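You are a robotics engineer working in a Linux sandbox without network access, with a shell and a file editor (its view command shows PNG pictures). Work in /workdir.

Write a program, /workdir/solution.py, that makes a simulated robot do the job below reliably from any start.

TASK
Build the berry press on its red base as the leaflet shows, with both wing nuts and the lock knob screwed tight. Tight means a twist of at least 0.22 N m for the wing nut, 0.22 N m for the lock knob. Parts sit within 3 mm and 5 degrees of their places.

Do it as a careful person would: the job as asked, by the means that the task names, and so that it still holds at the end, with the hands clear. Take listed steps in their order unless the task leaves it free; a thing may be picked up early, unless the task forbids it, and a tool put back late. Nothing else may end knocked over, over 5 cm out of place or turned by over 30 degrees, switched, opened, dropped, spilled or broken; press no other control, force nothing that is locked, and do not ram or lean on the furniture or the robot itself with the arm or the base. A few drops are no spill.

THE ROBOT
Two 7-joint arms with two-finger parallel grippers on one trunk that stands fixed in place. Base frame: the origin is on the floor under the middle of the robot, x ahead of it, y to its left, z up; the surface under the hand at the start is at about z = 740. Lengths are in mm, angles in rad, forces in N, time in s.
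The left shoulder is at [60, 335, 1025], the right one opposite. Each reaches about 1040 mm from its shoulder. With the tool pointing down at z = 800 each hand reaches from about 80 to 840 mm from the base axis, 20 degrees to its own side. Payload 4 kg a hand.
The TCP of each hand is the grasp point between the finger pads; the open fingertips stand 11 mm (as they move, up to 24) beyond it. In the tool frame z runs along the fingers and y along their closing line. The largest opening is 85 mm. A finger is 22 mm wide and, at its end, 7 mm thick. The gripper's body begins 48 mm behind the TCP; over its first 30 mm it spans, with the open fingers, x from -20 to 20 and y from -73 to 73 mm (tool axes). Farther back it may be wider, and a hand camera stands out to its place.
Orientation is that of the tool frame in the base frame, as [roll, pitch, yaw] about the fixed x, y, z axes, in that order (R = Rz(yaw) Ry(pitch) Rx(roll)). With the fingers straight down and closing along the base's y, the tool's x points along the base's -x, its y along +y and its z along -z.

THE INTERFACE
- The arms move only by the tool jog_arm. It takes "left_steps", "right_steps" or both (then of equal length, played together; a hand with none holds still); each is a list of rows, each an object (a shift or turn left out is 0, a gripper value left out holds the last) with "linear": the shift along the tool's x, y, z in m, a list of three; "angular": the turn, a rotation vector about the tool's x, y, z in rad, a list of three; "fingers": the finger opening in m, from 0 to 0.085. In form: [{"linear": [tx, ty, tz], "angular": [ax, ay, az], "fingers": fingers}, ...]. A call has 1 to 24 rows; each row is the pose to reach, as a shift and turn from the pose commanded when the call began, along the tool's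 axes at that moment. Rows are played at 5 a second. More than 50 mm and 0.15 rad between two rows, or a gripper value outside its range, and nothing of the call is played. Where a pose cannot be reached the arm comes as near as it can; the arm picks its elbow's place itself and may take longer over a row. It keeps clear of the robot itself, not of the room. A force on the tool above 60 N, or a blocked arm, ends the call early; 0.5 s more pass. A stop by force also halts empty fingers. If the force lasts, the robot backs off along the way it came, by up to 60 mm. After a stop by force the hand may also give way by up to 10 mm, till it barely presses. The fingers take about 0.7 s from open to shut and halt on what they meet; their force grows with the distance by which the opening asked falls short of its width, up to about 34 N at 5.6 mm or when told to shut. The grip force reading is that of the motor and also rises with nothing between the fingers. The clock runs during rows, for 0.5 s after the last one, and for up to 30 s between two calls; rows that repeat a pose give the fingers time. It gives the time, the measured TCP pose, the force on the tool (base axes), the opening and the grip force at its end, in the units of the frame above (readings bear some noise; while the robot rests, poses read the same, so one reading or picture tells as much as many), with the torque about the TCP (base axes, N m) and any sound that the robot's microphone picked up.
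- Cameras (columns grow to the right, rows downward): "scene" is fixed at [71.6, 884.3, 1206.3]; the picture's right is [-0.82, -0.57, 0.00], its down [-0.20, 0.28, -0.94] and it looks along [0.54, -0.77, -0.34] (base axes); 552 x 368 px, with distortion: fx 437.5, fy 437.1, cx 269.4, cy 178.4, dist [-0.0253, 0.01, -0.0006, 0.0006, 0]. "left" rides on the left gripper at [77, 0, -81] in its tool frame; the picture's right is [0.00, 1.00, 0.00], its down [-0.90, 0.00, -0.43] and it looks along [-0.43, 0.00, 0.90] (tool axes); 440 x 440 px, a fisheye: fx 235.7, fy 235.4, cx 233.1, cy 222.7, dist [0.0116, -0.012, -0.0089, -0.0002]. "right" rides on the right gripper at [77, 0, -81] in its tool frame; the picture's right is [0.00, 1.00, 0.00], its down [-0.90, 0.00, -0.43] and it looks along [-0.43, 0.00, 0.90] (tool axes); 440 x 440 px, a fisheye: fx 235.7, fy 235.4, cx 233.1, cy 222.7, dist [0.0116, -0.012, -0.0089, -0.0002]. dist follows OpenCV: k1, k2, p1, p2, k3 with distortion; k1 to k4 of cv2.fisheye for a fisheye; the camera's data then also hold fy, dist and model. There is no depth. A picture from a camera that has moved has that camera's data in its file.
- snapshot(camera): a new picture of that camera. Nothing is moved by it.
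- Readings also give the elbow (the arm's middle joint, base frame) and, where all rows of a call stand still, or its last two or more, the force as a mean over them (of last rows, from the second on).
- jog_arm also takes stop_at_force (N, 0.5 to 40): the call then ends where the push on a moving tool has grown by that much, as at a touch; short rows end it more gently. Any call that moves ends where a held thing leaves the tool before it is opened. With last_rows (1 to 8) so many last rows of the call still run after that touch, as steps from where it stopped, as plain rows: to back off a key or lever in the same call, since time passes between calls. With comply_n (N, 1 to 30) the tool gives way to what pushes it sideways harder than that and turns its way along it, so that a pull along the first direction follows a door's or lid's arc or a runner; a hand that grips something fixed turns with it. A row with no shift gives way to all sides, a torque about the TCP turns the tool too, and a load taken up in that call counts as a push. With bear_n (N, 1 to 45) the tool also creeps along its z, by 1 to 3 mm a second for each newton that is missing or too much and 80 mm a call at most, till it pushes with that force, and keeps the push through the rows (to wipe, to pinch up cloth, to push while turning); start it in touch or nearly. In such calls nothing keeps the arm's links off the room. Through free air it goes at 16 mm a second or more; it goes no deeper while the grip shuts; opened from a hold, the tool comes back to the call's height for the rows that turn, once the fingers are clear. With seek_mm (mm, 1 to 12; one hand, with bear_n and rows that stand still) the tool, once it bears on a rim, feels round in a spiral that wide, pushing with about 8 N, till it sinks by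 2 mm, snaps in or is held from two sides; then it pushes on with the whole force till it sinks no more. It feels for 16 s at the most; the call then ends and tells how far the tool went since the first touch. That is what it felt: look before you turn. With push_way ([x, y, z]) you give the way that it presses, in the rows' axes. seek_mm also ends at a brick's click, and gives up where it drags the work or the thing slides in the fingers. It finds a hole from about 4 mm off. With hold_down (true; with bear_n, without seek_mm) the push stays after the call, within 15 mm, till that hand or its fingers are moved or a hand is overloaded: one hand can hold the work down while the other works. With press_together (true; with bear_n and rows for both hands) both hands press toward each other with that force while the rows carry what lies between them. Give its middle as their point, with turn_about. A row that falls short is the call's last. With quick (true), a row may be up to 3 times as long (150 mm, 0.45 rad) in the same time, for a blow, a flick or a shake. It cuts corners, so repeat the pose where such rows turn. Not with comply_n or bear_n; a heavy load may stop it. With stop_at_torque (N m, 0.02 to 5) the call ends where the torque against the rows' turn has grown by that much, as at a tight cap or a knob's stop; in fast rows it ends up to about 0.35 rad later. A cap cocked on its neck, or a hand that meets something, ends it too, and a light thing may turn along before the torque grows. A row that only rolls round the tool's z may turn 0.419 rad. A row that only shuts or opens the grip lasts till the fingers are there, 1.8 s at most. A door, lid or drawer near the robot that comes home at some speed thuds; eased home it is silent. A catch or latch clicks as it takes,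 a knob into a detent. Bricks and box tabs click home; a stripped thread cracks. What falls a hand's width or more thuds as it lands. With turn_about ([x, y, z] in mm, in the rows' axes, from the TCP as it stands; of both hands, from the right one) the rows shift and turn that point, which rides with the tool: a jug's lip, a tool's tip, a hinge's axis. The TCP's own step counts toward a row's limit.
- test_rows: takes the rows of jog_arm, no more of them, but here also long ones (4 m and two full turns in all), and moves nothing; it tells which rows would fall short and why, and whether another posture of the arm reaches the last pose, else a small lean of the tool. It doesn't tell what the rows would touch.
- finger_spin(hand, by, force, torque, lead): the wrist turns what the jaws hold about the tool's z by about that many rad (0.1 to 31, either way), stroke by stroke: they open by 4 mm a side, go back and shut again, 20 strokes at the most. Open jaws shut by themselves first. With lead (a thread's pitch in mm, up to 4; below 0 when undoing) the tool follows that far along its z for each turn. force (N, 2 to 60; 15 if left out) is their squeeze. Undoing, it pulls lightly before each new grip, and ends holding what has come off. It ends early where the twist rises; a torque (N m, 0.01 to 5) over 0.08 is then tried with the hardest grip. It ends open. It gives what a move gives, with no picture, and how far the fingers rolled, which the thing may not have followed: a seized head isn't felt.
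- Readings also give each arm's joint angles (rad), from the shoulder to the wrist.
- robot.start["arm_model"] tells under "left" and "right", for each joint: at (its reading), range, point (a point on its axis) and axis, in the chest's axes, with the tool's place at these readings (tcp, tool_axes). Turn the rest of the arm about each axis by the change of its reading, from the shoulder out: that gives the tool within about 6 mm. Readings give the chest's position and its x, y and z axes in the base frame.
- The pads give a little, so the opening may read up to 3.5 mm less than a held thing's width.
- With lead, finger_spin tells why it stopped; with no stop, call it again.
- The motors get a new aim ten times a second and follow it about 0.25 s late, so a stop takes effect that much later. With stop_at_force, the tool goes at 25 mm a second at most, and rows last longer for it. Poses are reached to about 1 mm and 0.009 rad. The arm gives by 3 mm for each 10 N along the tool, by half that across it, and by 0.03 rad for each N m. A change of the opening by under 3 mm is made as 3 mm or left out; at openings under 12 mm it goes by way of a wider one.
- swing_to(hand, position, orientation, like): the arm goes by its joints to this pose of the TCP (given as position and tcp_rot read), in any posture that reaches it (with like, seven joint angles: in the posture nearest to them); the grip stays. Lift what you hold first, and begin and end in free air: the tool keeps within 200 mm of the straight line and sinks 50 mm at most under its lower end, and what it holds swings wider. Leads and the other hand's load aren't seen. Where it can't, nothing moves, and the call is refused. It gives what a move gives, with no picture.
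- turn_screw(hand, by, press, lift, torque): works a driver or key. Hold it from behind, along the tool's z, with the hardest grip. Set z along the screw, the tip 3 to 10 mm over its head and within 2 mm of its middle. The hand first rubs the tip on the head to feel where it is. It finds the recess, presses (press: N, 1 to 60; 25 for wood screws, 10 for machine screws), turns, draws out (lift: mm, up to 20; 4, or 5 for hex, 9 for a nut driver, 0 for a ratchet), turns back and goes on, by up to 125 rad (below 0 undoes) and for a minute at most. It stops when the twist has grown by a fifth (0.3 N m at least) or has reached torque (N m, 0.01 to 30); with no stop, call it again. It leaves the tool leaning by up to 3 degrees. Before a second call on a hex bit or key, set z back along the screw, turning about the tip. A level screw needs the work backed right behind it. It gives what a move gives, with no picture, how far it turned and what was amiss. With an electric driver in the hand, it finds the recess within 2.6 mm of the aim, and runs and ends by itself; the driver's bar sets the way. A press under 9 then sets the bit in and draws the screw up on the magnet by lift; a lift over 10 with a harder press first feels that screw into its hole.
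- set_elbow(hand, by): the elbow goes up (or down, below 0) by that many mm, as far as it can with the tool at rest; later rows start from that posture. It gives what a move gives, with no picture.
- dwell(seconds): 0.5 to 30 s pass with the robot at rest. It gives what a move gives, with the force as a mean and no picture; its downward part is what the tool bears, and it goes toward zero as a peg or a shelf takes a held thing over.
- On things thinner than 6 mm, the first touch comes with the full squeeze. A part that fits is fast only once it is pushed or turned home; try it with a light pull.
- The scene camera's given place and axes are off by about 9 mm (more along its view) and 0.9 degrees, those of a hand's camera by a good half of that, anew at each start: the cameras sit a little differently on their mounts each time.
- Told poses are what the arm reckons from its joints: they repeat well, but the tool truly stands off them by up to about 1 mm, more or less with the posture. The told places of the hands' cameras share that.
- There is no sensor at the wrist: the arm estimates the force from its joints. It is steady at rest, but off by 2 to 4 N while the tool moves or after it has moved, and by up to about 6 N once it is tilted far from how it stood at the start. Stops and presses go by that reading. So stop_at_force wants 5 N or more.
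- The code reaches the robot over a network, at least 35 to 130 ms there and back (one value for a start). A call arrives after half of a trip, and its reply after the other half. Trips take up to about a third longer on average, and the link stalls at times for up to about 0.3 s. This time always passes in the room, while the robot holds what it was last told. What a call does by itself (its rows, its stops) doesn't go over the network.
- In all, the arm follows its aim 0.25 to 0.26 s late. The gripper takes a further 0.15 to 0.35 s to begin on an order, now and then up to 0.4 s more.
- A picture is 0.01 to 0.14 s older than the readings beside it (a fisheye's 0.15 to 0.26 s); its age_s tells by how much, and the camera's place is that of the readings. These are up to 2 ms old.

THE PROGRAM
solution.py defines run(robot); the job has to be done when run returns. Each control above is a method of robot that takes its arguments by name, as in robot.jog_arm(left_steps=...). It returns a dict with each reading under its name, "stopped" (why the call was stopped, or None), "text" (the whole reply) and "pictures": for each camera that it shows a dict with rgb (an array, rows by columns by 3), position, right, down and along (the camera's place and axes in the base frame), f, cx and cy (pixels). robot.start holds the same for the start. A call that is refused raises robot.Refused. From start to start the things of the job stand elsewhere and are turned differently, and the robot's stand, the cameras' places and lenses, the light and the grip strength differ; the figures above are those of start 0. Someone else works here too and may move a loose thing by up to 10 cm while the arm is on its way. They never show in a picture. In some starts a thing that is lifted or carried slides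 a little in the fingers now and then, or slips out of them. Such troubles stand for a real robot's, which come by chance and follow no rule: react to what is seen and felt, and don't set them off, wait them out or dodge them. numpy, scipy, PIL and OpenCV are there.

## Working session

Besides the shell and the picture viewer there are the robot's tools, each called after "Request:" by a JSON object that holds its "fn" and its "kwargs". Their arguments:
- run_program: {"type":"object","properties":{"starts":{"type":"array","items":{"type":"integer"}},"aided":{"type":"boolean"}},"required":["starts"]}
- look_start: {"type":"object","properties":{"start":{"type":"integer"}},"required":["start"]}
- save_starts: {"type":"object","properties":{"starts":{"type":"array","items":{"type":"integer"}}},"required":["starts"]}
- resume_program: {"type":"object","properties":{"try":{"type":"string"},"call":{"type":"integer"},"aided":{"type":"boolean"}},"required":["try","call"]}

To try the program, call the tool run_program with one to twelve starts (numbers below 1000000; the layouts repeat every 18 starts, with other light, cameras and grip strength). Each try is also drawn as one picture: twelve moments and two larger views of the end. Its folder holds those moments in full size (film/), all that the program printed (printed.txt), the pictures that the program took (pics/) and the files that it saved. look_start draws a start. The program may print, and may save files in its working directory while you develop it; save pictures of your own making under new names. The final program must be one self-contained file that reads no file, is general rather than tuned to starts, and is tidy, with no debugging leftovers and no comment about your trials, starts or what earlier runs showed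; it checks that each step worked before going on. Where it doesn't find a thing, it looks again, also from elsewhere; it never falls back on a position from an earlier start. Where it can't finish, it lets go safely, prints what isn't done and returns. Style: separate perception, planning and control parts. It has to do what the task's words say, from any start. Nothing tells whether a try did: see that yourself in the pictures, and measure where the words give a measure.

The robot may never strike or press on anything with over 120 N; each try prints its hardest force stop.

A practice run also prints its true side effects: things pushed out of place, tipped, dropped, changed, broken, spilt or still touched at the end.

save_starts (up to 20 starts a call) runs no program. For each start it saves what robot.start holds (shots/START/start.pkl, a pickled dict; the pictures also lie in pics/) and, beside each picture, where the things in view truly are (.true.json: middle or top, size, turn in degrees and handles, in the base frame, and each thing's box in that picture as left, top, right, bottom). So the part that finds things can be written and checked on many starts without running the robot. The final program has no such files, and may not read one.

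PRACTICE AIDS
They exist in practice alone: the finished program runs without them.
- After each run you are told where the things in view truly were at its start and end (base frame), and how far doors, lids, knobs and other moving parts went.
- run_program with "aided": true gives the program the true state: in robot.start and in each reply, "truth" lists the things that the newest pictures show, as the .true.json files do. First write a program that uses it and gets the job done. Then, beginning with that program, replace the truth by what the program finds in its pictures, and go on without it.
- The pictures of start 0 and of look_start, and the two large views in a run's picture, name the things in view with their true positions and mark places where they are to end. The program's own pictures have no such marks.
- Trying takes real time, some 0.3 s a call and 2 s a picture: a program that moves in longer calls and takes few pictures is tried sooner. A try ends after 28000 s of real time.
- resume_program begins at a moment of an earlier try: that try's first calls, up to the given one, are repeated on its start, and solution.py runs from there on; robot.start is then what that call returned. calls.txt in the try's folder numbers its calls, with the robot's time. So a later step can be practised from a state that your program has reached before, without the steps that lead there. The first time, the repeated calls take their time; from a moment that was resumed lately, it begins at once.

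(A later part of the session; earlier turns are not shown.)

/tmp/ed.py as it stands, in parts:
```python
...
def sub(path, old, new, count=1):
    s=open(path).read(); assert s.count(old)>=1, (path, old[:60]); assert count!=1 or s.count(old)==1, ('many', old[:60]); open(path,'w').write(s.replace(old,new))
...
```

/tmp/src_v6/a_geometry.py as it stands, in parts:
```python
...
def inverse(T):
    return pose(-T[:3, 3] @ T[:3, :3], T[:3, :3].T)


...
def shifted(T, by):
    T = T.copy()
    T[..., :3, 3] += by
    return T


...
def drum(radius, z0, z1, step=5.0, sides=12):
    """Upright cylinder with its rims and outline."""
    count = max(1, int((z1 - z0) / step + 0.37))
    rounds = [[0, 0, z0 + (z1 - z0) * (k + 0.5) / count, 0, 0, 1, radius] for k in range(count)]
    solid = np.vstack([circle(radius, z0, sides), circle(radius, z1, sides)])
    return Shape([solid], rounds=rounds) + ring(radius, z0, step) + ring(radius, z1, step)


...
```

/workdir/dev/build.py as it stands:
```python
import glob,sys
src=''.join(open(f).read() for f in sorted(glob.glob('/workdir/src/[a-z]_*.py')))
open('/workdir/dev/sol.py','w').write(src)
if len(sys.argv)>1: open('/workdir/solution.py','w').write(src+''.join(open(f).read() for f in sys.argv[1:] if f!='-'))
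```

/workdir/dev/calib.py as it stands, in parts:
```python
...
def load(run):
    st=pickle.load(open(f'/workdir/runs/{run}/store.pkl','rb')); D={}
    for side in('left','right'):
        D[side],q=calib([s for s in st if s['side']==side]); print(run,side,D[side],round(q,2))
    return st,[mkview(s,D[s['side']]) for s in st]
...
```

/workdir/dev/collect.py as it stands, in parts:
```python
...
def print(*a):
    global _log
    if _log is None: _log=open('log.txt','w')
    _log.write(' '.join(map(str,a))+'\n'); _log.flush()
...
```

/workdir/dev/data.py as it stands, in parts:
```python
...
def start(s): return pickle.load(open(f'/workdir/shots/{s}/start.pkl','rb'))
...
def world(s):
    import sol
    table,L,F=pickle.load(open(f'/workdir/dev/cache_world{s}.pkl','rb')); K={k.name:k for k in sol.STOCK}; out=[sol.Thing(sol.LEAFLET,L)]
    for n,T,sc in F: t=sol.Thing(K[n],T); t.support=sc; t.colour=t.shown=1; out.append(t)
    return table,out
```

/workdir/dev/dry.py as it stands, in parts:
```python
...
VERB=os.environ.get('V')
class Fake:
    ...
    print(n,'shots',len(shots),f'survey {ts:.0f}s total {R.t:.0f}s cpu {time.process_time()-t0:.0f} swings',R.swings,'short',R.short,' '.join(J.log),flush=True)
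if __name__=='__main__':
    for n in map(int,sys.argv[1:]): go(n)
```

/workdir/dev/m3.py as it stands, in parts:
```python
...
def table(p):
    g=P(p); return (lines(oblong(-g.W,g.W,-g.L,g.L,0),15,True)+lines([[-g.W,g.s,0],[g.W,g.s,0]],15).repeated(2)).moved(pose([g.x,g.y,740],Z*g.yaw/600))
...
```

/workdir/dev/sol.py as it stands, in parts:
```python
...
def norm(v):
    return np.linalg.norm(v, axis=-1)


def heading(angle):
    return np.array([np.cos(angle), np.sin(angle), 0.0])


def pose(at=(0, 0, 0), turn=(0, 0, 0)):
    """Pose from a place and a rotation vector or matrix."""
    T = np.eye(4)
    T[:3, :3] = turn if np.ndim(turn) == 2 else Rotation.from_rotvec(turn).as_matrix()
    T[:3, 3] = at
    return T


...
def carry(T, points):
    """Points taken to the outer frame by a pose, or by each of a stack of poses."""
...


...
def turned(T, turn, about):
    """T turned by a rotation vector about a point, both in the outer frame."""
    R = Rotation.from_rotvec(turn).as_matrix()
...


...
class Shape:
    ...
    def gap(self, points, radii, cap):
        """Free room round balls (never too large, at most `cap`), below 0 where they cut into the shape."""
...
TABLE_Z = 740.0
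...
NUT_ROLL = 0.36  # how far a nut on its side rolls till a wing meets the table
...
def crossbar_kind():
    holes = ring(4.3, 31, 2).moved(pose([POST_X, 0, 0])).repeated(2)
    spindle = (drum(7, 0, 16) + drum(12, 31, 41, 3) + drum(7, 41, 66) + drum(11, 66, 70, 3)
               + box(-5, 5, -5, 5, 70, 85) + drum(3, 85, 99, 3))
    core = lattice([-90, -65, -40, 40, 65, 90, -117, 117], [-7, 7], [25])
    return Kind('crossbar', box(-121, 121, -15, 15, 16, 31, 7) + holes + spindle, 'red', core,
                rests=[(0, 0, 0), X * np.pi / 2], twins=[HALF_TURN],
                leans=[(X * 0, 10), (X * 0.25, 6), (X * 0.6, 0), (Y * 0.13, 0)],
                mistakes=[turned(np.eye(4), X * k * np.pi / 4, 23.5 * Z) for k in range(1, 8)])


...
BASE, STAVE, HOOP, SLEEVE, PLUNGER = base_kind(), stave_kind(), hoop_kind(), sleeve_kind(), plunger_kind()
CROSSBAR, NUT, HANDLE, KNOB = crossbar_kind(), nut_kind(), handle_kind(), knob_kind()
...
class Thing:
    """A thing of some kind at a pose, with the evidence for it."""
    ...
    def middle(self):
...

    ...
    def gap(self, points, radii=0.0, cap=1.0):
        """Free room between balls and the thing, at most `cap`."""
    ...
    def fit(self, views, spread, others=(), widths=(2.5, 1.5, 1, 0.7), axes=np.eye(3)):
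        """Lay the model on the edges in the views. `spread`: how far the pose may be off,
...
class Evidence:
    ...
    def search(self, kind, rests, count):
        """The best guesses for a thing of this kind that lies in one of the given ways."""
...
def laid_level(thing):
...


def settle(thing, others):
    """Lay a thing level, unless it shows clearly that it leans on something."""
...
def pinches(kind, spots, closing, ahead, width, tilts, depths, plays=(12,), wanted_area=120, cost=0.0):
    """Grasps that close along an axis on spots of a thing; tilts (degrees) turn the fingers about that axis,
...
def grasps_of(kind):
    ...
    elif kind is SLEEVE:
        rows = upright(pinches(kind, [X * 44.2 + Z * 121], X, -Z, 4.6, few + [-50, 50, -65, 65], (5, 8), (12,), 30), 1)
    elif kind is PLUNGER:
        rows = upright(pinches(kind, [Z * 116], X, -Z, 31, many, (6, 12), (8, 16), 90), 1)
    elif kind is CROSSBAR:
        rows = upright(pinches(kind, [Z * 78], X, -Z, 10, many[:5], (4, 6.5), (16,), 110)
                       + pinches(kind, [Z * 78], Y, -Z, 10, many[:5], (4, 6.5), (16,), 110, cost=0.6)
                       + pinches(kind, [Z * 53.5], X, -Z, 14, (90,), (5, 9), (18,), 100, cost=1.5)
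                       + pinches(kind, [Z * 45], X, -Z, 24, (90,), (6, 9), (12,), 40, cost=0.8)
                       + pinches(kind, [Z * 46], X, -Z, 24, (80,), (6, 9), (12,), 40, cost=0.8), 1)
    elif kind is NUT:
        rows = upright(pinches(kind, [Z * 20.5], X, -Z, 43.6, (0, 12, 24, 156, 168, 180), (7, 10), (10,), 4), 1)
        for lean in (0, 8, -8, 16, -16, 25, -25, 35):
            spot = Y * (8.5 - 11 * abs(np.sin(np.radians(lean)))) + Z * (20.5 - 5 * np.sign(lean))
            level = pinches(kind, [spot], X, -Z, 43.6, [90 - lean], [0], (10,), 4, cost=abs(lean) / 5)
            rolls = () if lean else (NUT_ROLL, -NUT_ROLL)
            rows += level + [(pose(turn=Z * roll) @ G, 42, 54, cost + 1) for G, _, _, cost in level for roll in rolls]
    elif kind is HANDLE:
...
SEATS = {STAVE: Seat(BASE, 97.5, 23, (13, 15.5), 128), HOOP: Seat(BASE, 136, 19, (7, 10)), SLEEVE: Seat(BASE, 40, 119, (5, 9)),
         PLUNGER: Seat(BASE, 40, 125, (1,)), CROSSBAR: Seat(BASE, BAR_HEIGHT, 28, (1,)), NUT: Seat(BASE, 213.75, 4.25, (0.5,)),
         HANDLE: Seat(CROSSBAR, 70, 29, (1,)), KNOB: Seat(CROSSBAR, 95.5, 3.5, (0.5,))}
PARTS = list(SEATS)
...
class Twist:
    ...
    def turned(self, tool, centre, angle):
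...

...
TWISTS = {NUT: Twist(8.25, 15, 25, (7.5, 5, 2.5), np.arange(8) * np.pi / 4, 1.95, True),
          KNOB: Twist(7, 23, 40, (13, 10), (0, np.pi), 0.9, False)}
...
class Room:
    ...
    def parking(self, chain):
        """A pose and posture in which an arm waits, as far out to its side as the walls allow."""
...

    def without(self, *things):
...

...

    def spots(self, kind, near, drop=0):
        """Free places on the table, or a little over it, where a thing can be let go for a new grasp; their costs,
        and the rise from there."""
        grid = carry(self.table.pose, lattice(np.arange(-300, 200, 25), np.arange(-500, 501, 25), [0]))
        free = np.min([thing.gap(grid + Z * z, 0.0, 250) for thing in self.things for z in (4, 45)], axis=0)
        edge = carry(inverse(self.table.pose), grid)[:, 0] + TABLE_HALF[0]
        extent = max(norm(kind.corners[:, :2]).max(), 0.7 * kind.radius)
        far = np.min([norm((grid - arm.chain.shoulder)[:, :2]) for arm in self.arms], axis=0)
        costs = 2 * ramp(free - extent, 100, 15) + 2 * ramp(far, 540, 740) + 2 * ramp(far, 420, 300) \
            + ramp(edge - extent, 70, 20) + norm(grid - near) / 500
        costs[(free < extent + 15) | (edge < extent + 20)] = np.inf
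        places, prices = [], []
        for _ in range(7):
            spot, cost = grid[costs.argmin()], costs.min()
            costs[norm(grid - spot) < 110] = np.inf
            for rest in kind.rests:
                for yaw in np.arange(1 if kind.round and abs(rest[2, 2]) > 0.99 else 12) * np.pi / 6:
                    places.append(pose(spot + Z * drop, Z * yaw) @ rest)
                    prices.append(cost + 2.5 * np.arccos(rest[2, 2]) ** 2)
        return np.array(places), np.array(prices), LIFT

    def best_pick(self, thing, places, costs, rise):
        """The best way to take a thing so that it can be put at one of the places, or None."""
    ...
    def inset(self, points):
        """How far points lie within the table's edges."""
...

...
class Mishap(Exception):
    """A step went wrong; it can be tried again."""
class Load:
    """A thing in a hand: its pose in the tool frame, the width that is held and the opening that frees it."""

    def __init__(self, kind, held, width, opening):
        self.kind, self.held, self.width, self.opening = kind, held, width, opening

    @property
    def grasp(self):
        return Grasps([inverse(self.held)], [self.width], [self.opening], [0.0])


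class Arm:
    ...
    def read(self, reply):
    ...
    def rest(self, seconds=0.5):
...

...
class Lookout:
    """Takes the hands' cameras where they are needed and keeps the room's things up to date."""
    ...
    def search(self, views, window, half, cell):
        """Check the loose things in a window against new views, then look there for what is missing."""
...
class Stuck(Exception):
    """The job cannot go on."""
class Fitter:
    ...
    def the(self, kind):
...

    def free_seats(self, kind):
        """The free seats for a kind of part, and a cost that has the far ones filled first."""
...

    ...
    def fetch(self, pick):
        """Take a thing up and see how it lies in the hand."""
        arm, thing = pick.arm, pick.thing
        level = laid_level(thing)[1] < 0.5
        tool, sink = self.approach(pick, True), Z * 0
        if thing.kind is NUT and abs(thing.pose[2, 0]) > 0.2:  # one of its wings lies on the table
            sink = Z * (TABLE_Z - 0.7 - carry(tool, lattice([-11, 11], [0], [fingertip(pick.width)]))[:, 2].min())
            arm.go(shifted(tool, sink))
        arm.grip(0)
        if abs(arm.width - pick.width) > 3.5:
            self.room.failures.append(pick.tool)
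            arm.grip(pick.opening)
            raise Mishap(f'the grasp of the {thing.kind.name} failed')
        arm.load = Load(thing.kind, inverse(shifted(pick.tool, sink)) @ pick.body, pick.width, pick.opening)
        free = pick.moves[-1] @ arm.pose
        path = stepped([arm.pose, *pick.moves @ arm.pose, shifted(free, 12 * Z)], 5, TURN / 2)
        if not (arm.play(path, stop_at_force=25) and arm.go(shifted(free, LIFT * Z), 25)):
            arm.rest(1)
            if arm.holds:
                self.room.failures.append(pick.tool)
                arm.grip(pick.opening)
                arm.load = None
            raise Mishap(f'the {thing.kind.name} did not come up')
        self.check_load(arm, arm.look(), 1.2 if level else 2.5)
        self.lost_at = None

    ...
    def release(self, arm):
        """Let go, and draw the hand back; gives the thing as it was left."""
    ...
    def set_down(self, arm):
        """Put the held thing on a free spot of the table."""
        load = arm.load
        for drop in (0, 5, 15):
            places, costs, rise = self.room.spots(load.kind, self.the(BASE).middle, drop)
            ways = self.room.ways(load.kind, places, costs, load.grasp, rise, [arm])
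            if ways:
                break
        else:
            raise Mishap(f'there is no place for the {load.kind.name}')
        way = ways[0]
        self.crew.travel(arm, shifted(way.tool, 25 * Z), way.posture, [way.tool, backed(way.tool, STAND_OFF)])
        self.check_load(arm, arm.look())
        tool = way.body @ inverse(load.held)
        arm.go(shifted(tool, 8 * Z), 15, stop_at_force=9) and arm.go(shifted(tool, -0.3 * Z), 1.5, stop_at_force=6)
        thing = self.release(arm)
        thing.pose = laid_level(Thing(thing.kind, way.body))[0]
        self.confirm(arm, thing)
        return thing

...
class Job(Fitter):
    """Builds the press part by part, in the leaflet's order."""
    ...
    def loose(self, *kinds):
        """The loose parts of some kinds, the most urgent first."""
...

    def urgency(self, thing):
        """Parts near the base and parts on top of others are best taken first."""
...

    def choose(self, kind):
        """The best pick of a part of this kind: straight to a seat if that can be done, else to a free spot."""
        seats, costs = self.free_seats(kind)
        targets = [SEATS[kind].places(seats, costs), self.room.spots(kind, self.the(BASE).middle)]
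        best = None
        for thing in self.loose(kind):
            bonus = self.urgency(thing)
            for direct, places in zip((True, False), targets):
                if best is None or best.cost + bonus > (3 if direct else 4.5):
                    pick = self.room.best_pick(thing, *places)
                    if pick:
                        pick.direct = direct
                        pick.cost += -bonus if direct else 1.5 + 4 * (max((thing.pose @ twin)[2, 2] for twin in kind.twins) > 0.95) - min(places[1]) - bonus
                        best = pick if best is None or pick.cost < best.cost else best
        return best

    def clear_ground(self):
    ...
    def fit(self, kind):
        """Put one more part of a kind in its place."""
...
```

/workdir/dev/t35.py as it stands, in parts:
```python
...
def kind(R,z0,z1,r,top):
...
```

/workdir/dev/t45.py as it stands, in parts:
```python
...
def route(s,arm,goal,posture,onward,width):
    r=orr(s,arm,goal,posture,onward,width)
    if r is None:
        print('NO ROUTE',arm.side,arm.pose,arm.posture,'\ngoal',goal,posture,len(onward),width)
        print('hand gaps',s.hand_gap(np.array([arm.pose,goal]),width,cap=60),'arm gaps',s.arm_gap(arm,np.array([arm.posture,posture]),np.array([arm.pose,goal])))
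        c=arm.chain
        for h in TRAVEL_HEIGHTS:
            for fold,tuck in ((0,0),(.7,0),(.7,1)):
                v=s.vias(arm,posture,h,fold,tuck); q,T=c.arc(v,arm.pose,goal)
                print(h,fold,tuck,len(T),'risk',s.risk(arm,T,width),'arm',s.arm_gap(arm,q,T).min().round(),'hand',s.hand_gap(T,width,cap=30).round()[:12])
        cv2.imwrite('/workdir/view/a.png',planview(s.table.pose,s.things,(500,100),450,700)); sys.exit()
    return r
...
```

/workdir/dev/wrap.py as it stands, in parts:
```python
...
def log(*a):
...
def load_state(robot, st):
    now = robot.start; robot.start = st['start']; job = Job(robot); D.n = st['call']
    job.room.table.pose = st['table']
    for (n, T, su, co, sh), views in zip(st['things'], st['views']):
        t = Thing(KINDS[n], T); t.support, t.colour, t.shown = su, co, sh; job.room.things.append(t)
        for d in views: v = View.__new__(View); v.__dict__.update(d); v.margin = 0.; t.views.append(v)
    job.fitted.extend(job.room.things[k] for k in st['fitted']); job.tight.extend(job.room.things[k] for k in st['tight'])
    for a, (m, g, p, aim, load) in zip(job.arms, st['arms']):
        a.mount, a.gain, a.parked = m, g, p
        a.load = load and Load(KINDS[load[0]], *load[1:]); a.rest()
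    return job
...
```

```bash
cd /workdir; cat > dev/s2.py <<'E'
import glob,re,sys,collections
S=collections.defaultdict(list)
for d in sorted(glob.glob('/workdir/runs/01[4678]_*')):
    try: L=open(d+'/log.txt').read().splitlines(); C={int(l.split()[0]):l for l in open(d+'/calls.log')}
    except Exception: continue
    for i,l in enumerate(L):
        m=re.match(r'\[(\d+) .*FETCH (.*) at \[(.*?)\] (\w+) tilt (\d+) w ([\d.]+)',l)
        if not m or not any(k in m[2] for k in sys.argv[1].split(',')): continue
        out='?'
        for k in L[i+1:i+4]:
            if 'MISHAP' in k: out=k.split('MISHAP ')[1][:28]; n2=int(k[1:].split()[0]); break
            if 'in hand' in k: out='ok'; n2=int(k[1:].split()[0]); break
        else: continue
        ws=[float(x[1]) for n in range(int(m[1]),n2+1) if n in C for x in [re.search(r' w([\d.]+)/([\d.]+)',C[n])] if x and float(x[2])>20]
        z=float(m[3].split()[2])
        S[(m[2],m[6],'lying' if z<751 else 'up')].append(f'{d[14:17]}/{d[-4:]}:{m[1]} t{m[5]} w{ws[0] if ws else None}' + ('' if out=='ok' else ' FAIL:'+out[-14:]))
for k,v in S.items():
    bad=[x for x in v if 'FAIL' in x]
    print(k,len(v),'failed',len(bad)); print('   ',' | '.join(v if len(v)<25 else bad))
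E
python3 dev/s2.py nut,crossbar,knob,handle
```

```text
('crossbar', '10', 'up') 39 failed 5
    016/2002:526 t7 w0.0 FAIL:he crossbar fa | 016/2002:961 t18 w0.0 FAIL:he crossbar fa | 016/2002:1022 t29 wNone FAIL:he crossbar fa | 016/2002:1084 t22 w0.0 FAIL:he crossbar fa | 016/2002:1145 t18 w0.0 FAIL:he crossbar fa
('wing nut', '43.6', 'lying') 67 failed 3
    014/3010:763 t8 w0.0 FAIL:he wing nut fa | 014/3016:611 t0 w43.5 FAIL:id not come up | 018/3076:570 t0 wNone FAIL:eeds another g
('handle', '23.0', 'lying') 41 failed 3
    016/2006:863 t24 w22.7 FAIL:id not come up | 016/2011:503 t24 w22.9 FAIL:id not come up | 017/3034:932 t0 w22.7 FAIL:id not come up
('lock knob', '29', 'up') 51 failed 0
    
('wing nut', '42.0', 'lying') 21 failed 9
    014/3010:783 t8 w3.9 FAIL:he wing nut fa | 014/3016:782 t0 w42.4 | 016/2003:251 t16 w17.6 FAIL:he wing nut fa | 016/2006:702 t0 w42.8 | 016/2006:822 t0 w42.8 | 016/2008:665 t8 w10.4 FAIL:he wing nut fa | 016/2008:688 t16 w7.8 FAIL:he wing nut fa | 016/2008:732 t0 w42.9 | 017/3021:676 t0 w42.9 | 017/3022:635 t0 w42.9 | 017/3022:805 t0 w42.9 | 017/3040:659 t0 w42.9 | 017/3040:870 t0 w42.9 | 018/3056:721 t0 w0.0 FAIL:he wing nut fa | 018/3057:908 t0 w0.0 FAIL:he wing nut fa | 018/3058:595 t0 w42.9 | 018/3058:764 t0 w42.9 | 018/3074:721 t0 w42.8 | 018/3076:575 t0 w3.6 FAIL:he wing nut fa | 018/3076:793 t0 w12.0 FAIL:he wing nut fa | 018/3076:818 t0 w3.6 FAIL:he wing nut fa
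('wing nut', '43.6', 'up') 8 failed 0
    014/3010:848 t24 w43.5 | 014/3016:635 t0 w43.5 | 016/2003:293 t12 w43.6 | 016/2011:473 t12 w43.5 | 018/3056:742 t12 w43.7 | 018/3057:929 t24 w43.5 | 018/3076:597 t0 w43.7 | 018/3076:840 t0 w43.7
('crossbar', '14', 'up') 30 failed 25
    014/3016:537 t30 w20.7 FAIL:he crossbar fa | 014/3016:558 t30 w21.3 FAIL:he crossbar fa | 016/2008:446 t30 w21.5 FAIL:he crossbar fa | 016/2008:467 t30 w21.1 FAIL:he crossbar fa | 016/2008:517 t30 w21.5 FAIL:he crossbar fa | 016/2008:538 t30 w21.5 FAIL:he crossbar fa | 016/2009:434 t0 wNone FAIL:n the way at t | 017/3020:558 t15 w23.6 FAIL:he crossbar fa | 017/3020:581 t15 w22.9 FAIL:he crossbar fa | 017/3020:602 t15 w23.2 FAIL:he crossbar fa | 017/3020:624 t15 w22.9 FAIL:he crossbar fa | 017/3020:645 t0 w23.2 FAIL:he crossbar fa | 017/3020:667 t0 w23.2 FAIL:he crossbar fa | 017/3020:688 t15 w23.6 FAIL:he crossbar fa | 017/3020:710 t15 w22.9 FAIL:he crossbar fa | 017/3020:731 t0 w23.2 FAIL:he crossbar fa | 017/3020:753 t0 w23.6 FAIL:he crossbar fa | 017/3020:774 t15 w23.2 FAIL:he crossbar fa | 017/3020:795 t15 w23.9 FAIL:he crossbar fa | 017/3020:1607 t16 wNone FAIL:s not where it | 017/3034:523 t15 w23.5 FAIL:he crossbar fa | 017/3034:545 t15 wNone FAIL:he crossbar fa | 017/3034:567 t15 wNone FAIL:he crossbar fa | 017/3034:589 t15 wNone FAIL:he crossbar fa | 017/3034:610 t0 wNone FAIL:he crossbar fa
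('handle', '18.5', 'up') 13 failed 0
    016/2008:836 t0 w19.2 | 016/2008:947 t0 w18.9 | 016/2008:1054 t0 w18.9 | 016/2008:1080 t12 w18.9 | 016/2008:1106 t12 w18.9 | 016/2008:1132 t12 w18.9 | 016/2008:1158 t12 w18.9 | 016/2008:1184 t12 w19.2 | 016/2008:1210 t12 w18.9 | 016/2008:1236 t12 w19.2 | 016/2008:1262 t12 w18.9 | 016/2008:1288 t12 w18.9 | 016/2008:1314 t12 w18.9
('handle', '7.6', 'up') 10 failed 8
    016/2008:862 t44 wNone FAIL:he handle fail | 016/2008:886 t44 wNone FAIL:he handle fail | 016/2008:906 t44 wNone FAIL:he handle fail | 016/2008:927 t44 wNone FAIL:he handle fail | 016/2008:974 t44 wNone FAIL:he handle fail | 016/2008:994 t44 wNone FAIL:he handle fail | 016/2008:1014 t44 wNone FAIL:he handle fail | 016/2008:1034 t44 wNone FAIL:he handle fail | 017/3018:942 t0 w8.9 | 017/3034:956 t0 w8.9
('handle', '23.0', 'up') 1 failed 0
    017/3034:997 t1 w23.2
('crossbar', '24', 'up') 5 failed 1
    018/3052:566 t10 w26.9 | 018/3056:558 t10 w26.5 | 018/3070:538 t10 w26.0 | 018/3074:542 t10 w27.7 FAIL:he crossbar fa | 018/3074:565 t10 w26.3
```

```bash
cd /workdir/dev; cat ed.py; python3 - <<'E'
from ed import *
sub(B,"drum(12, 31, 41, 3)","drum(13, 31, 41, 3)")
sub(P,"pinches(kind, [Z * 45], X, -Z, 24, (90,)","pinches(kind, [Z * 45], X, -Z, 26, (90,)")
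sub(P,"pinches(kind, [Z * 46], X, -Z, 24, (80,)","pinches(kind, [Z * 46], X, -Z, 26, (80,)")
sub(P,"def spots(self, kind, near, drop=0):","def spots(self, kind, near, drops=(0,)):")
sub(P,"""            for rest in kind.rests:
                for yaw in""","""            for rest, drop in itertools.product(kind.rests, drops):
                for yaw in""")
sub(P,"prices.append(cost + 2.5 * np.arccos(rest[2, 2]) ** 2)","prices.append(cost + 2.5 * min(np.arccos(rest[2, 2]), 2) ** 2 + 0.4 * drop)")
sub(F,"""        for drop in (0, 5, 15):
            places, costs, rise = self.room.spots(load.kind, self.the(BASE).middle, drop)
            ways = self.room.ways(load.kind, places, costs, load.grasp, rise, [arm])
            if ways:
                break
        else:
            raise Mishap(f'there is no place for the {load.kind.name}')
        way = ways[0]
""","""        places, costs, rise = self.room.spots(load.kind, self.the(BASE).middle, (0, 2, 5, 15))
        ways = self.room.ways(load.kind, places, costs, load.grasp, rise, [arm])
        if not ways:
            raise Mishap(f'there is no place for the {load.kind.name}')
        way = ways[0]
""")
sub(F,'''        """Put the held thing on a free spot of the table."""''','''        """Put the held thing on a free spot of the table. The grasp has not got it to a seat, so another is preferred next."""''')
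sub(F,"""        thing = self.release(arm)
        thing.pose = laid_level(Thing(thing.kind, way.body))[0]
""","""        thing = self.release(arm)
        thing.pose = laid_level(Thing(thing.kind, way.body))[0]
        self.room.failures.append(load.taken_at)
""")
sub(F,"arm.load = Load(thing.kind, inverse(shifted(pick.tool, sink)) @ pick.body, pick.width, pick.opening)","arm.load = Load(thing.kind, inverse(shifted(pick.tool, sink)) @ pick.body, pick.width, pick.opening, pick.tool)")
sub(E,'''the width that is held and the opening that frees it."""

    def __init__(self, kind, held, width, opening):
        self.kind, self.held, self.width, self.opening = kind, held, width, opening
''','''the width that is held, the opening that frees it,
    and the tool's pose when it was taken."""

    def __init__(self, kind, held, width, opening, taken_at):
        self.kind, self.held, self.width, self.opening, self.taken_at = kind, held, width, opening, taken_at
''')
sub(F,"""        seats, costs = self.free_seats(kind)
        targets = [SEATS[kind].places(seats, costs), self.room.spots(kind, self.the(BASE).middle)]
        best = None
        for thing in self.loose(kind):
            bonus = self.urgency(thing)
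            for direct, places in zip((True, False), targets):
                if best is None or best.cost + bonus > (3 if direct else 4.5):
                    pick = self.room.best_pick(thing, *places)
                    if pick:
                        pick.direct = direct
                        pick.cost += -bonus if direct else 1.5 + 4 * (max((thing.pose @ twin)[2, 2] for twin in kind.twins) > 0.95) - min(places[1]) - bonus
                        best = pick if best is None or pick.cost < best.cost else best
        return best
""","""        targets = [SEATS[kind].places(*self.free_seats(kind))]
        targets += [self.room.spots(kind, self.the(BASE).middle, drops) for drops in ((0,), (0, 5))]
        best = None
        for thing in self.loose(kind):
            bonus, upright = self.urgency(thing), max((thing.pose @ twin)[2, 2] for twin in kind.twins) > 0.95
            for (places, costs, rise), good_enough in zip(targets, (3, 4.5, 11)):
                pick = (best is None or best.cost + bonus > good_enough) and self.room.best_pick(thing, places, costs, rise)
                if pick:
                    pick.direct = places is targets[0][0]
                    pick.cost += (0 if pick.direct else 1.5 + 4 * upright - min(costs)) - bonus
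                    best = pick if best is None or pick.cost < best.cost else best
        return best
""")
E
sed -i 's/Load(KINDS\[load\[0\]\], \*load\[1:\])/Load(KINDS[load[0]], *load[1:], np.eye(4))/' wrap.py
python3 build.py; cat data.py | head -60; sed -n 1,240p ../src/a_geometry.py | grep -n "^def \|^class \|    def "
```

```text
import re
def sub(path, old, new, count=1):
    s=open(path).read(); assert s.count(old)>=1, (path, old[:60]); assert count!=1 or s.count(old)==1, ('many', old[:60]); open(path,'w').write(s.replace(old,new))
def between(path, start, end, new):
    s=open(path).read(); i=s.index(start); j=s.index(end,i) if end else len(s); open(path,'w').write(s[:i]+new+s[j:])
A,B,C,P,E,F=['/workdir/src/'+n for n in ('a_geometry.py','b_models.py','c_perception.py','d_planning.py','e_control.py','f_job.py')]
import sys,pickle,glob,json,time; sys.path.insert(0,'/workdir/dev')
import numpy as np
np.set_printoptions(suppress=True,precision=2,linewidth=200)
SURVEYS={int(d.split('start')[1]):d for d in glob.glob('/workdir/runs/00[45]_start*')}
NAMES={'base':'base','stave':'stave','hoop':'hoop','sleeve':'sleeve','plunger':'plunger','crossbar':'crossbar','nut':'wing nut','handle':'handle','knob':'lock knob','rack':'rack','rest':'rest'}
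def truth(s):
    T={}
    for f in glob.glob(f'/workdir/shots/{s}/pics/*.true.json'):
        d=json.load(open(f))
        for t in (d if isinstance(d,list) else d.get('things',d)): T[(t['name'],tuple(t['centre']))]=t
    return [dict(t,kind=NAMES[t['name'].split()[-1]]) for t in T.values()]
def store(s): return pickle.load(open(SURVEYS[s]+'/store.pkl','rb'))
def start(s): return pickle.load(open(f'/workdir/shots/{s}/start.pkl','rb'))
def survey(s):
    import sol,os
    st=store(s); f=f'/workdir/dev/cache_mount{s}.pkl'
    if os.path.exists(f): M=pickle.load(open(f,'rb'))
    else:
        M={k:sol.calibrate_mount([x['pic'] for x in st if x['side']==k]) for k in('left','right')}; pickle.dump(M,open(f,'wb'))
    x,y,yaw=pickle.load(open(SURVEYS[s]+'/table.pkl','rb')); table=sol.pose([x,y,740],sol.Z*yaw); V=[]
    for x in st:
        T=sol.pose(x['p'],x['R']); v=sol.View(x['pic'],sol.camera_pose(x['pic'],T,M[x['side']]),[(85,T)]); v.balance(table); v.name=x['name']; v.side=x['side']; V.append(v)
    return table,V
def overlay(view,things,centre=None,span=200,size=440,others=()):
    import sol,cv2
    if centre is None: M=np.eye(3)[:2]*size/440
    else:
        c=view.project(np.array(centre,float)); k=size/(span*235/np.linalg.norm(view.eye-centre)); M=np.array([[k,0,size/2-k*c[0]],[0,k,size/2-k*c[1]]])
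    im=cv2.warpAffine(np.clip(view.rgb*view.gain,0,255).astype(np.uint8)[...,::-1],M,(size,size),flags=cv2.INTER_CUBIC)
    for i,t in enumerate(things):
        P,_,_=t.lines_in(view,others)
        if len(P):
            for p in view.project(sol.carry(t.pose,P))@M[:,:2].T+M[:,2]: cv2.circle(im,tuple(int(a*16) for a in p),14,[(0,255,0),(255,0,0),(255,0,255),(255,255,0)][i%4],-1,cv2.LINE_AA,4)
    return im
def world(s):
    import sol
    table,L,F=pickle.load(open(f'/workdir/dev/cache_world{s}.pkl','rb')); K={k.name:k for k in sol.STOCK}; out=[sol.Thing(sol.LEAFLET,L)]
    for n,T,sc in F: t=sol.Thing(K[n],T); t.support=sc; t.colour=t.shown=1; out.append(t)
    return table,out
19:def unit(v):
24:def norm(v):
28:def heading(angle):
32:def pose(at=(0, 0, 0), turn=(0, 0, 0)):
40:def aimed(at, z, x):
47:def inverse(T):
51:def carry(T, points):
56:def shifted(T, by):
62:def backed(T, by):
67:def turned(T, turn, about):
73:def turn_between(A, B):
78:def blend(A, B, share):
82:def stepped(poses, step, turn):
95:def ramp(value, zero, one):
99:def circle(radius, z, count, phase=0.0):
104:class Shape:
111:    def __init__(self, solids=(), marks=(), rounds=(), balls=()):
119:    def __add__(self, other):
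123:    def moved(self, T):
130:    def repeated(self, count):
134:    def plain(self):
138:    def planes(self):
146:    def gap(self, points, radii, cap):
164:    def hides(self, points, eye, shrink=0.35):
174:    def outline(self, eye):
193:def lines(corners, step=5.0, closed=False):
204:def ring(radius, z, step=5.0):
209:def loft(bottom, top, step=5.0):
215:def oblong(x0, x1, y0, y1, z):
219:def box(x0, x1, y0, y1, z0, z1, step=5.0):
223:def drum(radius, z0, z1, step=5.0, sides=12):
231:def tube(inner, outer, z0, z1, sides=16):
238:def ball(radius, at):
```

```bash
cd /workdir/dev; python3 - <<'E'
from ed import *
sub(P,"2) ** 2 + 0.4 * drop)","2) ** 2 + 1.2 * drop ** 0.5)")
E
python3 build.py
cat > fuzz.py <<'E'
from dry import *
import dry
Lookout.search_near=Lookout.search_everywhere=lambda *a:None
RS=[None]
def noisy(s,arm,view,doubt=0.4):
    if doubt>1:
        r=RS[0]; arm.load.held=pose(r.randn(3)*[.7,.4,.9],r.randn(3)*.008)@arm.load.held
Job.check_load=noisy
def conf(s,arm,t):
    return np.eye(4)
osd=Job.set_down
def sd(s,arm):
    t=osd(s,arm); r=RS[0]
    if t.kind is NUT and abs(t.pose[2,2])<.5: t.pose=laid_level(Thing(NUT,t.pose@pose(turn=Z*r.choice([0,NUT_ROLL,-NUT_ROLL]))))[0]
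    t.pose=shifted(turned(t.pose,Z*r.randn()*(.4 if t.kind.round else .02),t.middle),r.randn(3)*[1,1,0])
    s.log[-1]+=f'@{np.degrees(np.arccos(np.clip(t.pose[2,2],-1,1))):.0f}'
    return t
Job.set_down=sd
Job.screw=lambda s,t:s.tight.append(t)
LAY=[0,1,2,3,5,6,7,8,9,10,11,12,14,15,16,17]
KS=[STAVE]*6+[HOOP,SLEEVE,PLUNGER,CROSSBAR,NUT,NUT,HANDLE,KNOB]
def case(seed):
    r=RS[0]=np.random.RandomState(seed); n=LAY[r.randint(16)]; kind=KS[r.randint(len(KS))]
    R=Fake(start(n)); J=Job(R); J.log=J.room.log=[]; CUR[0]=J; table,W=world(n); J.room.table.pose=table; J.room.things=W
    J.room.homes={a:J.room.parking(a.chain) for a in J.arms}
    for t in W: t.views=[]; settle(t,J.room.without(t))
    base=J.the(BASE)
    def seat(t):
        seats,c=J.free_seats(t.kind); t.pose=seats[np.argmin(c)]; J.fitted.append(t)
        if t.kind in TWISTS: J.tight.append(t)
    for k in PARTS[:PARTS.index(kind)]:
        for t in [t for t in W if t.kind is k]: seat(t)
    mine=[t for t in W if t.kind is kind]; r.shuffle(mine); t=mine[0]
    for o in mine[1:]: seat(o)
    mode='move' if r.rand()<.4 else 'drop'; old=t.pose
    for _ in range(500):
        if mode=='move': T=shifted(turned(laid_level(Thing(kind,old))[0],Z*r.uniform(-.6,.6),carry(old,kind.middle)),heading(r.uniform(0,7))*r.uniform(30,100))
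        else:
            s=r.rand(); at=carry(old,kind.middle)*s+(1-s)*base.pose[:3,3]+r.randn(3)*80; at[2]=TABLE_Z
            rests=kind.rests[:1]*3+kind.rests[1:2] if kind is STAVE else kind.rests
            T=pose(at,Z*r.uniform(0,7))@rests[r.randint(len(rests))]
        t.pose=T; skin=carry(T,kind.skin)
        if J.room.inset(skin).min()>5 and J.room.gap(skin[None]+Z*4,0.,[t])[0]>1 and all(t.gap(carry(o.pose,o.kind.skin),0,2).min()>0 for o in J.room.without(t)): break
    else: return None
    return J,t,f'{seed} L{n} {mode} {kind.name} tilt{np.degrees(np.arccos(np.clip(T[2,2],-1,1))):.0f} at{t.middle[:2].round()} base{norm((t.middle-base.pose[:3,3])[:2]):.0f}'
def go(seed):
    t0=time.process_time(); c=case(seed)
    if c is None: return
    J,t,name=c; out='ok'
    oa=J.advance; cnt=[0]
    def adv(*a,**k):
        cnt[0]+=1
        if time.process_time()-t0>150: raise Stuck('cpu')
        return oa(*a,**k)
    J.advance=adv
    try: J.fit(t.kind)
    except Stuck as e: out='STUCK'
    print(out,name,f'moves {cnt[0]} cpu {time.process_time()-t0:.0f}',' '.join(J.log)[:420] if out!='ok' or cnt[0]>6 or VERB else '',flush=True)
if __name__=='__main__':
    for s in (range(*map(int,sys.argv[1].split(':'))) if ':' in sys.argv[1] else map(int,sys.argv[1:])): go(s)
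E
export OMP_NUM_THREADS=1 OPENBLAS_NUM_THREADS=1
timeout 560 python3 fuzz.py 0:400:2 > /tmp/a 2>&1 & timeout 560 python3 fuzz.py 1:400:2 > /tmp/b 2>&1; wait; cat /tmp/a /tmp/b | wc -l; cat /tmp/a /tmp/b | awk '$1!="ok" || NF>12' | cut -c1-400
```

```text
87
ok 0 L14 drop stave tilt90 at[754. -62.] base119 moves 7 cpu 26 SHOVEtave[754. -62.][ 26. -11.]t34 SHOVEtave[766. -67.][-49. 118.]t20 SHOVEtave[736. -19.][78.  0.]t49 SHOVEtave[775. -13.][-49. 118.]t49 stave:l20/w36/c0.9>70T@0 stave:l20/w36/c-0.4>20
ok 2 L9 drop lock knob tilt64 at[536. 420.] base370 moves 3 cpu 2 
ok 4 L11 move sleeve tilt0 at[ 758. -404.] base322 moves 2 cpu 2 
ok 6 L11 move crossbar tilt0 at[ 416. -338.] base367 moves 2 cpu 2 
STUCK 8 L3 move stave tilt90 at[703.  -0.] base84 moves 24 cpu 141 SHOVEtave[703.  -0.][-20. -20.]t49 SHOVEtave[689. -14.][ -0. -28.]t34 SHOVEtave[682. -29.][-11. -26.]t49
ok 10 L10 move lock knob tilt0 at[ 771. -243.] base425 moves 3 cpu 2 
ok 12 L12 drop wing nut tilt90 at[ 557. -274.] base431 moves 3 cpu 2 
ok 14 L12 drop plunger tilt0 at[773. -70.] base213 moves 2 cpu 3 
ok 16 L10 move crossbar tilt90 at[ 113. -867.] base485 moves 2 cpu 2 
ok 18 L11 move stave tilt90 at[535. 386.] base499 moves 2 cpu 2 
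ok 20 L3 drop wing nut tilt90 at[ 759. -195.] base213 moves 4 cpu 4 
ok 22 L6 drop stave tilt90 at[730. 390.] base447 moves 2 cpu 2 
ok 24 L2 drop stave tilt90 at[815. 105.] base208 moves 3 cpu 7 
ok 26 L6 move hoop tilt0 at[550. 184.] base260 moves 2 cpu 3 
ok 28 L1 drop crossbar tilt0 at[473. -56.] base169 moves 2 cpu 2 
ok 30 L6 drop stave tilt90 at[ 668. -174.] base122 moves 3 cpu 5 
STUCK 32 L8 drop wing nut tilt0 at[710.  71.] base35 moves 24 cpu 75 
STUCK 34 L1 drop wing nut tilt180 at[ 536. -160.] base195 moves 24 cpu 49 SHOVE nut[ 536. -160.][-20. -20.]t1 SHOVE nut[ 522. -175.][-20. -20.]t1 SHOVE nut[ 508. -189.][-20. -20.]t1 SHOVE nut[ 494. -203.][-20. -20.]t1 SHOVE nut[ 480. -217.][91. 91.]t1 g nut:r0/w44/c17.9>1T@180 SHOVE nut[ 468. -130.][ 20. -20.]t1 SHOVE nut[ 483. -144.][28.  0.]t1 SHOVE nut[ 503. -144.][-26.  63.]t1 SHOVE nut[480. -
ok 36 L6 move stave tilt0 at[565. 305.] base369 moves 2 cpu 2 
STUCK 38 L1 drop wing nut tilt180 at[ 782. -330.] base376 moves 24 cpu 35 SHOVE nut[ 782. -330.][-63.  26.]t20 SHOVE nut[ 727. -307.][-26.  11.]t20 SHOVE nut[ 708. -299.][-26.  11.]t1 SHOVE nut[ 690. -292.][-26.  11.]t1 SHOVE nut[ 671. -284.][-18.  44.]t1 SHOVE nut[ 656. -247.][-26.  11.]t1 SHOVE nut[ 638. -239.][ 11. -26.]t1 SHOVE nut[ 645. -258.][-35. -15.]t1 SHOVE nut[ 618. -269.][ 0. 28.]t49
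ok 40 L7 move wing nut tilt90 at[ 621. -136.] base206 moves 3 cpu 2 
ok 42 L7 move stave tilt90 at[528. 481.] base422 moves 3 cpu 5 
ok 44 L5 move stave tilt90 at[883. 322.] base467 moves 2 cpu 2 
ok 46 L15 move stave tilt0 at[787. 201.] base243 moves 2 cpu 2 
STUCK 48 L0 drop stave tilt90 at[645.  10.] base15 moves 24 cpu 129 
ok 50 L0 drop stave tilt90 at[750.  93.] base145 moves 3 cpu 5 
ok 52 L6 move handle tilt0 at[ 579. -334.] base294 moves 2 cpu 2 
ok 54 L17 move stave tilt90 at[854. 161.] base357 moves 2 cpu 2 
ok 56 L6 move stave tilt90 at[846. 195.] base309 moves 2 cpu 2 
ok 1 L6 drop wing nut tilt90 at[ 541. -227.] base213 moves 4 cpu 4 
ok 3 L11 drop plunger tilt0 at[ 727. -225.] base141 moves 2 cpu 3 
ok 5 L3 move lock knob tilt0 at[744. 380.] base427 moves 3 cpu 2 
ok 7 L17 drop stave tilt90 at[613. 332.] base350 moves 2 cpu 2 
ok 9 L16 drop handle tilt90 at[561. 263.] base211 moves 2 cpu 7 
ok 11 L10 move stave tilt90 at[ 859. -243.] base497 moves 3 cpu 8 
ok 13 L2 drop stave tilt90 at[613. 407.] base387 moves 2 cpu 2 
ok 15 L9 move stave tilt90 at[591. 442.] base375 moves 2 cpu 3 
ok 17 L17 drop stave tilt90 at[671.  99.] base170 moves 3 cpu 10 
ok 19 L15 drop stave tilt90 at[474. -23.] base157 moves 2 cpu 3 
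ok 21 L10 drop plunger tilt103 at[ 388. -754.] base253 moves 3 cpu 10 
ok 23 L3 drop hoop tilt0 at[512. 134.] base199 moves 2 cpu 3 
ok 25 L5 move wing nut tilt90 at[ 499. -323.] base304 moves 3 cpu 2 
ok 27 L3 drop plunger tilt0 at[ 714. -464.] base443 moves 2 cpu 2 
ok 29 L6 move stave tilt0 at[706. 295.] base349 moves 2 cpu 2 
ok 31 L2 drop sleeve tilt90 at[773. -55.] base166 moves 3 cpu 13 
ok 33 L5 drop sleeve tilt90 at[ 758. -155.] base224 moves 3 cpu 7 
ok 35 L10 drop handle tilt0 at[ 411. -577.] base76 moves 3 cpu 6 
ok 37 L17 drop wing nut tilt90 at[ 764. -318.] base382 moves 3 cpu 3 
ok 39 L10 drop crossbar tilt0 at[ 202. -805.] base380 moves 2 cpu 1 
ok 41 L0 drop stave tilt90 at[556. 155.] base160 moves 2 cpu 2 
ok 43 L5 drop stave tilt90 at[617. 109.] base144 moves 2 cpu 2 
ok 45 L12 move stave tilt90 at[871. 431.] base343 moves 2 cpu 2 
STUCK 47 L8 drop hoop tilt0 at[743. -16.] base109 moves 18 cpu 151 
ok 49 L11 move lock knob tilt0 at[756. 341.] base437 moves 3 cpu 2 
ok 51 L16 move crossbar tilt0 at[644. 147.] base350 moves 2 cpu 2 
ok 53 L10 drop lock knob tilt180 at[ 657. -504.] base220 moves 4 cpu 16 
ok 55 L15 drop wing nut tilt90 at[470. -40.] base166 moves 3 cpu 2 
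ok 57 L17 move hoop tilt0 at[542. 221.] base231 moves 2 cpu 3 
ok 59 L1 move handle tilt0 at[ 662. -196.] base211 moves 2 cpu 2 
STUCK 61 L3 move stave tilt90 at[ 700. -102.] base105 moves 24 cpu 91 SHOVEtave[ 700. -102.][ -0. -48.]t20 SHOVEtave[ 702. -125.][-54. -22.]t20 SHOVEtave[ 677. -132.][-28.   0.]t20 SHOVEtave[ 666. -130.][ 26. -11.]t49 SHOVEtave[ 677. -131.][78.  0.]t20 SHOVEtave[ 712. -123.][27. 27.]t20 SHOVEtave[ 719. -107.][-54.  22.]t20 SHOVEtave[673. -88.][ 0. 28.]t34 SHOVEtave[667. -73.][-26. -11.]t34
ok 63 L14 drop stave tilt90 at[656.  -8.] base84 moves 2 cpu 8 
ok 65 L16 move stave tilt90 at[548. 869.] base410 moves 3 cpu 9 
ok 67 L3 move stave tilt90 at[690. 475.] base510 moves 2 cpu 2 
ok 69 L7 drop wing nut tilt0 at[693. -73.] base158 moves 3 cpu 2 
ok 71 L12 move lock knob tilt0 at[628. 463.] base341 moves 3 cpu 2 
ok 73 L7 move stave tilt90 at[795. 218.] base225 moves 2 cpu 3 
ok 75 L9 drop stave tilt90 at[824.   5.] base165 moves 4 cpu 6 
ok 77 L8 drop stave tilt90 at[485. 230.] base249 moves 2 cpu 3 
ok 79 L8 drop lock knob tilt180 at[669. 250.] base180 moves 4 cpu 19 
ok 81 L3 move stave tilt90 at[489.  45.] base155 moves 2 cpu 3 
ok 83 L2 drop sleeve tilt0 at[778.  -6.] base155 moves 2 cpu 3 
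ok 85 L11 drop stave tilt90 at[783.  -9.] base126 moves 2 cpu 2 
ok 87 L7 drop lock knob tilt0 at[542. 399.] base339 moves 3 cpu 2 
ok 89 L3 move stave tilt90 at[459. 441.] base499 moves 2 cpu 3 
ok 91 L2 move wing nut tilt90 at[ 486. -280.] base331 moves 3 cpu 2 
ok 93 L6 drop wing nut tilt90 at[ 625. -263.] base214 moves 3 cpu 2 
ok 95 L7 move crossbar tilt0 at[ 540. -296.] base375 moves 2 cpu 2 
ok 97 L11 move stave tilt90 at[600. 122.] base228 moves 2 cpu 2 
ok 99 L1 move stave tilt90 at[582. 486.] base476 moves 2 cpu 2 
STUCK 101 L17 drop wing nut tilt180 at[ 543. -547.] base537 moves 24 cpu 32 SHOVE nut[ 543. -547.][28.  0.]t1 SHOVE nut[ 563. -547.][28.  0.]t20 SHOVE nut[ 583. -547.][28.  0.]t1 SHOVE nut[ 603. -547.][28.  0.]t20 SHOVE nut[ 623. -547.][28.  0.]t1 SHOVE nut[ 643. -547.][28.  0.]t20 SHOVE nut[ 663. -547.][28.  0.]t1 SHOVE nut[ 683. -547.][28.  0.]t20 SHOVE nut[ 703. -547.][-100.   41.]t20 SHOVE nut
ok 103 L8 move crossbar tilt0 at[ 780. -405.] base486 moves 2 cpu 2 
ok 105 L0 drop stave tilt90 at[726. 152.] base170 moves 3 cpu 6 
ok 107 L16 move stave tilt90 at[253. 846.] base453 moves 3 cpu 11 
ok 109 L7 drop stave tilt90 at[581. 224.] base161 moves 3 cpu 7 
ok 111 L5 move handle tilt0 at[ 663. -254.] base243 moves 2 cpu 2 
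ok 113 L6 move handle tilt0 at[ 554. -296.] base267 moves 2 cpu 2 
ok 115 L2 move stave tilt90 at[448.  82.] base188 moves 2 cpu 3 
```

```bash
cd /workdir/dev; cat > fz_plot.py <<'E'
from fuzz import *
def plot(J,t,name,trail=()):
    base=J.the(BASE).pose[:3,3]; k=1.0; im=np.full((440,440,3),235,np.uint8)
    px=lambda p:np.int32(np.c_[220-(p[:,1]-base[1])*k,260-(p[:,0]-base[0])*k]*16)
    for o in sorted(J.room.things,key=lambda o:o is t):
        for s in o.kind.shape.solids:
            P=carry(o.pose,s); low=P[:,2].min()<TABLE_Z+10
            h=cv2.convexHull(px(P)); cv2.polylines(im,[h],True,(0,0,255) if o is t else (0,0,0) if low else (190,160,160),1,cv2.LINE_AA,4)
    for T in trail: cv2.polylines(im,[cv2.convexHull(px(carry(T,t.kind.corners)))],True,(0,160,0),1,cv2.LINE_AA,4)
    cv2.putText(im,name[:44],(2,14),0,.45,(255,0,0),1,cv2.LINE_AA); return im
if __name__=='__main__':
    ims=[]
    for s in map(int,sys.argv[1:]):
        J,t,name=case(s); ims.append(plot(J,t,name))
    while len(ims)%2: ims.append(0*ims[0])
    cv2.imwrite('/workdir/view/a.png',np.vstack([np.hstack(ims[i:i+2]) for i in range(0,len(ims),2)]))
E
python3 fz_plot.py 8 61 0 47
```

```text
(no output)
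```

View /workdir/view/a.png

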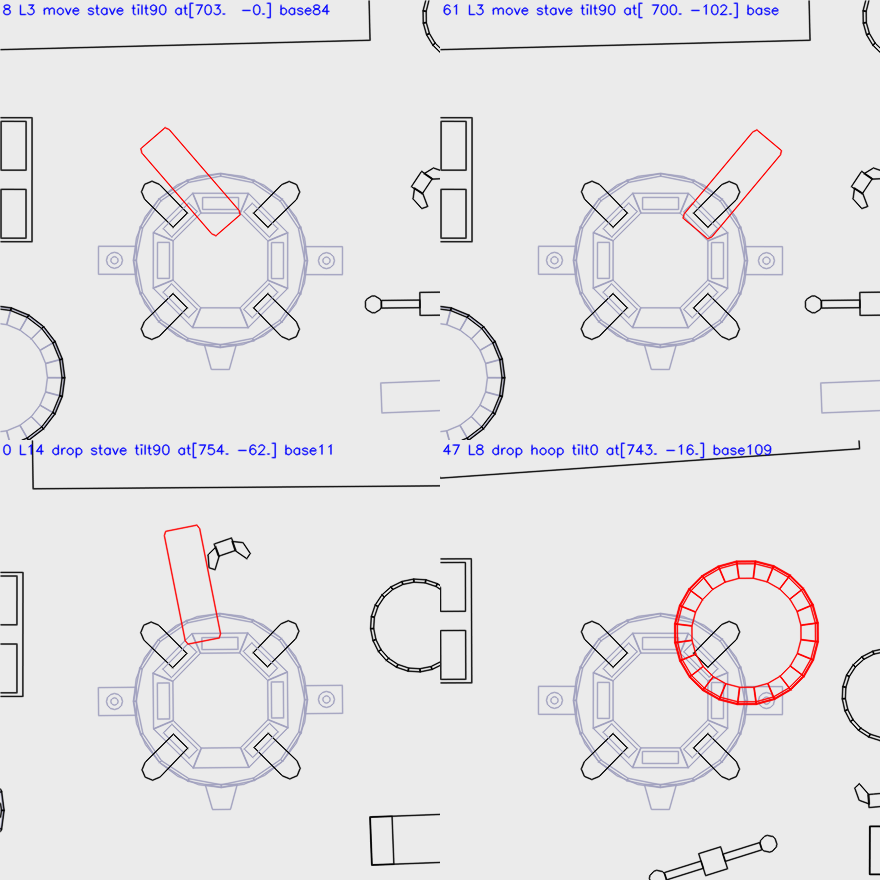

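```bash
cd /workdir; cat > dev/s3.py <<'E'
import glob,re,numpy as np
for d in sorted(glob.glob('/workdir/runs/01[478]_*')):
    L=open(d+'/log.txt').read().splitlines(); k=0; out=[]
    for i,l in enumerate(L):
        m=re.match(r'\[(\d+) .*(FETCH|SHOVE) (.*?) at \[(.*?)\]',l)
        if not m: continue
        k+=1
        bad=next((x for x in L[i+1:i+3] if 'MISHAP' in x and ('failed' in x or 'in the way' in x or 'not where' in x)),None)
        if not bad: continue
        at=np.array(m[4].split(),float)
        nxt=[np.array(x[1].split(),float) for y in L[i+1:] for x in [re.search(r'(?:FETCH|SHOVE) '+m[3]+r' at \[(.*?)\]',y)] if x][:4]
        dist=min([np.linalg.norm((p-at)[:2]) for p in nxt] or [-1])
        if dist>18: out.append(f"#{k} {m[3][-5:]} {bad.split('MISHAP ')[1][4:9]} {dist:.0f}")
    print(d[14:17],d[-4:],out[:3],end=' ; ')
E
python3 dev/s3.py
```

```text
014 3006 [] ; 014 3007 ['#4 stave thing 55'] ; 014 3008 ['#6 stave grasp 52'] ; 014 3009 ['#2 stave thing 46'] ; 014 3010 ['#21 g nut grasp 61', '#22 g nut grasp 22'] ; 014 3011 ['#12 hoop thing 79'] ; 014 3012 [] ; 014 3013 [] ; 014 3014 [] ; 014 3015 [] ; 014 3016 [] ; 014 3017 [] ; 017 3018 ['#9 stave grasp 57'] ; 017 3019 ['#8 stave grasp 93'] ; 017 3020 ['#13 hoop grasp 75'] ; 017 3021 [] ; 017 3022 [] ; 017 3023 [] ; 017 3027 [] ; 017 3034 [] ; 017 3036 ['#15 leeve thing 89'] ; 017 3037 ['#8 stave grasp 34'] ; 017 3039 [] ; 017 3040 [] ; 018 3046 ['#14 hoop thing 56'] ; 018 3047 ['#1 stave thing 54'] ; 018 3052 ['#9 stave grasp 32'] ; 018 3054 ['#1 stave grasp 197', '#13 stave stave 59'] ; 018 3055 [] ; 018 3056 ['#11 stave grasp 65', '#19 g nut grasp 26'] ; 018 3057 ['#16 g nut grasp 44'] ; 018 3058 ['#13 leeve grasp 91'] ; 018 3059 ['#13 leeve grasp 100'] ; 018 3070 [] ; 018 3074 [] ; 018 3076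 ['#18 g nut grasp 27', '#24 g nut grasp 23'] ; 
```

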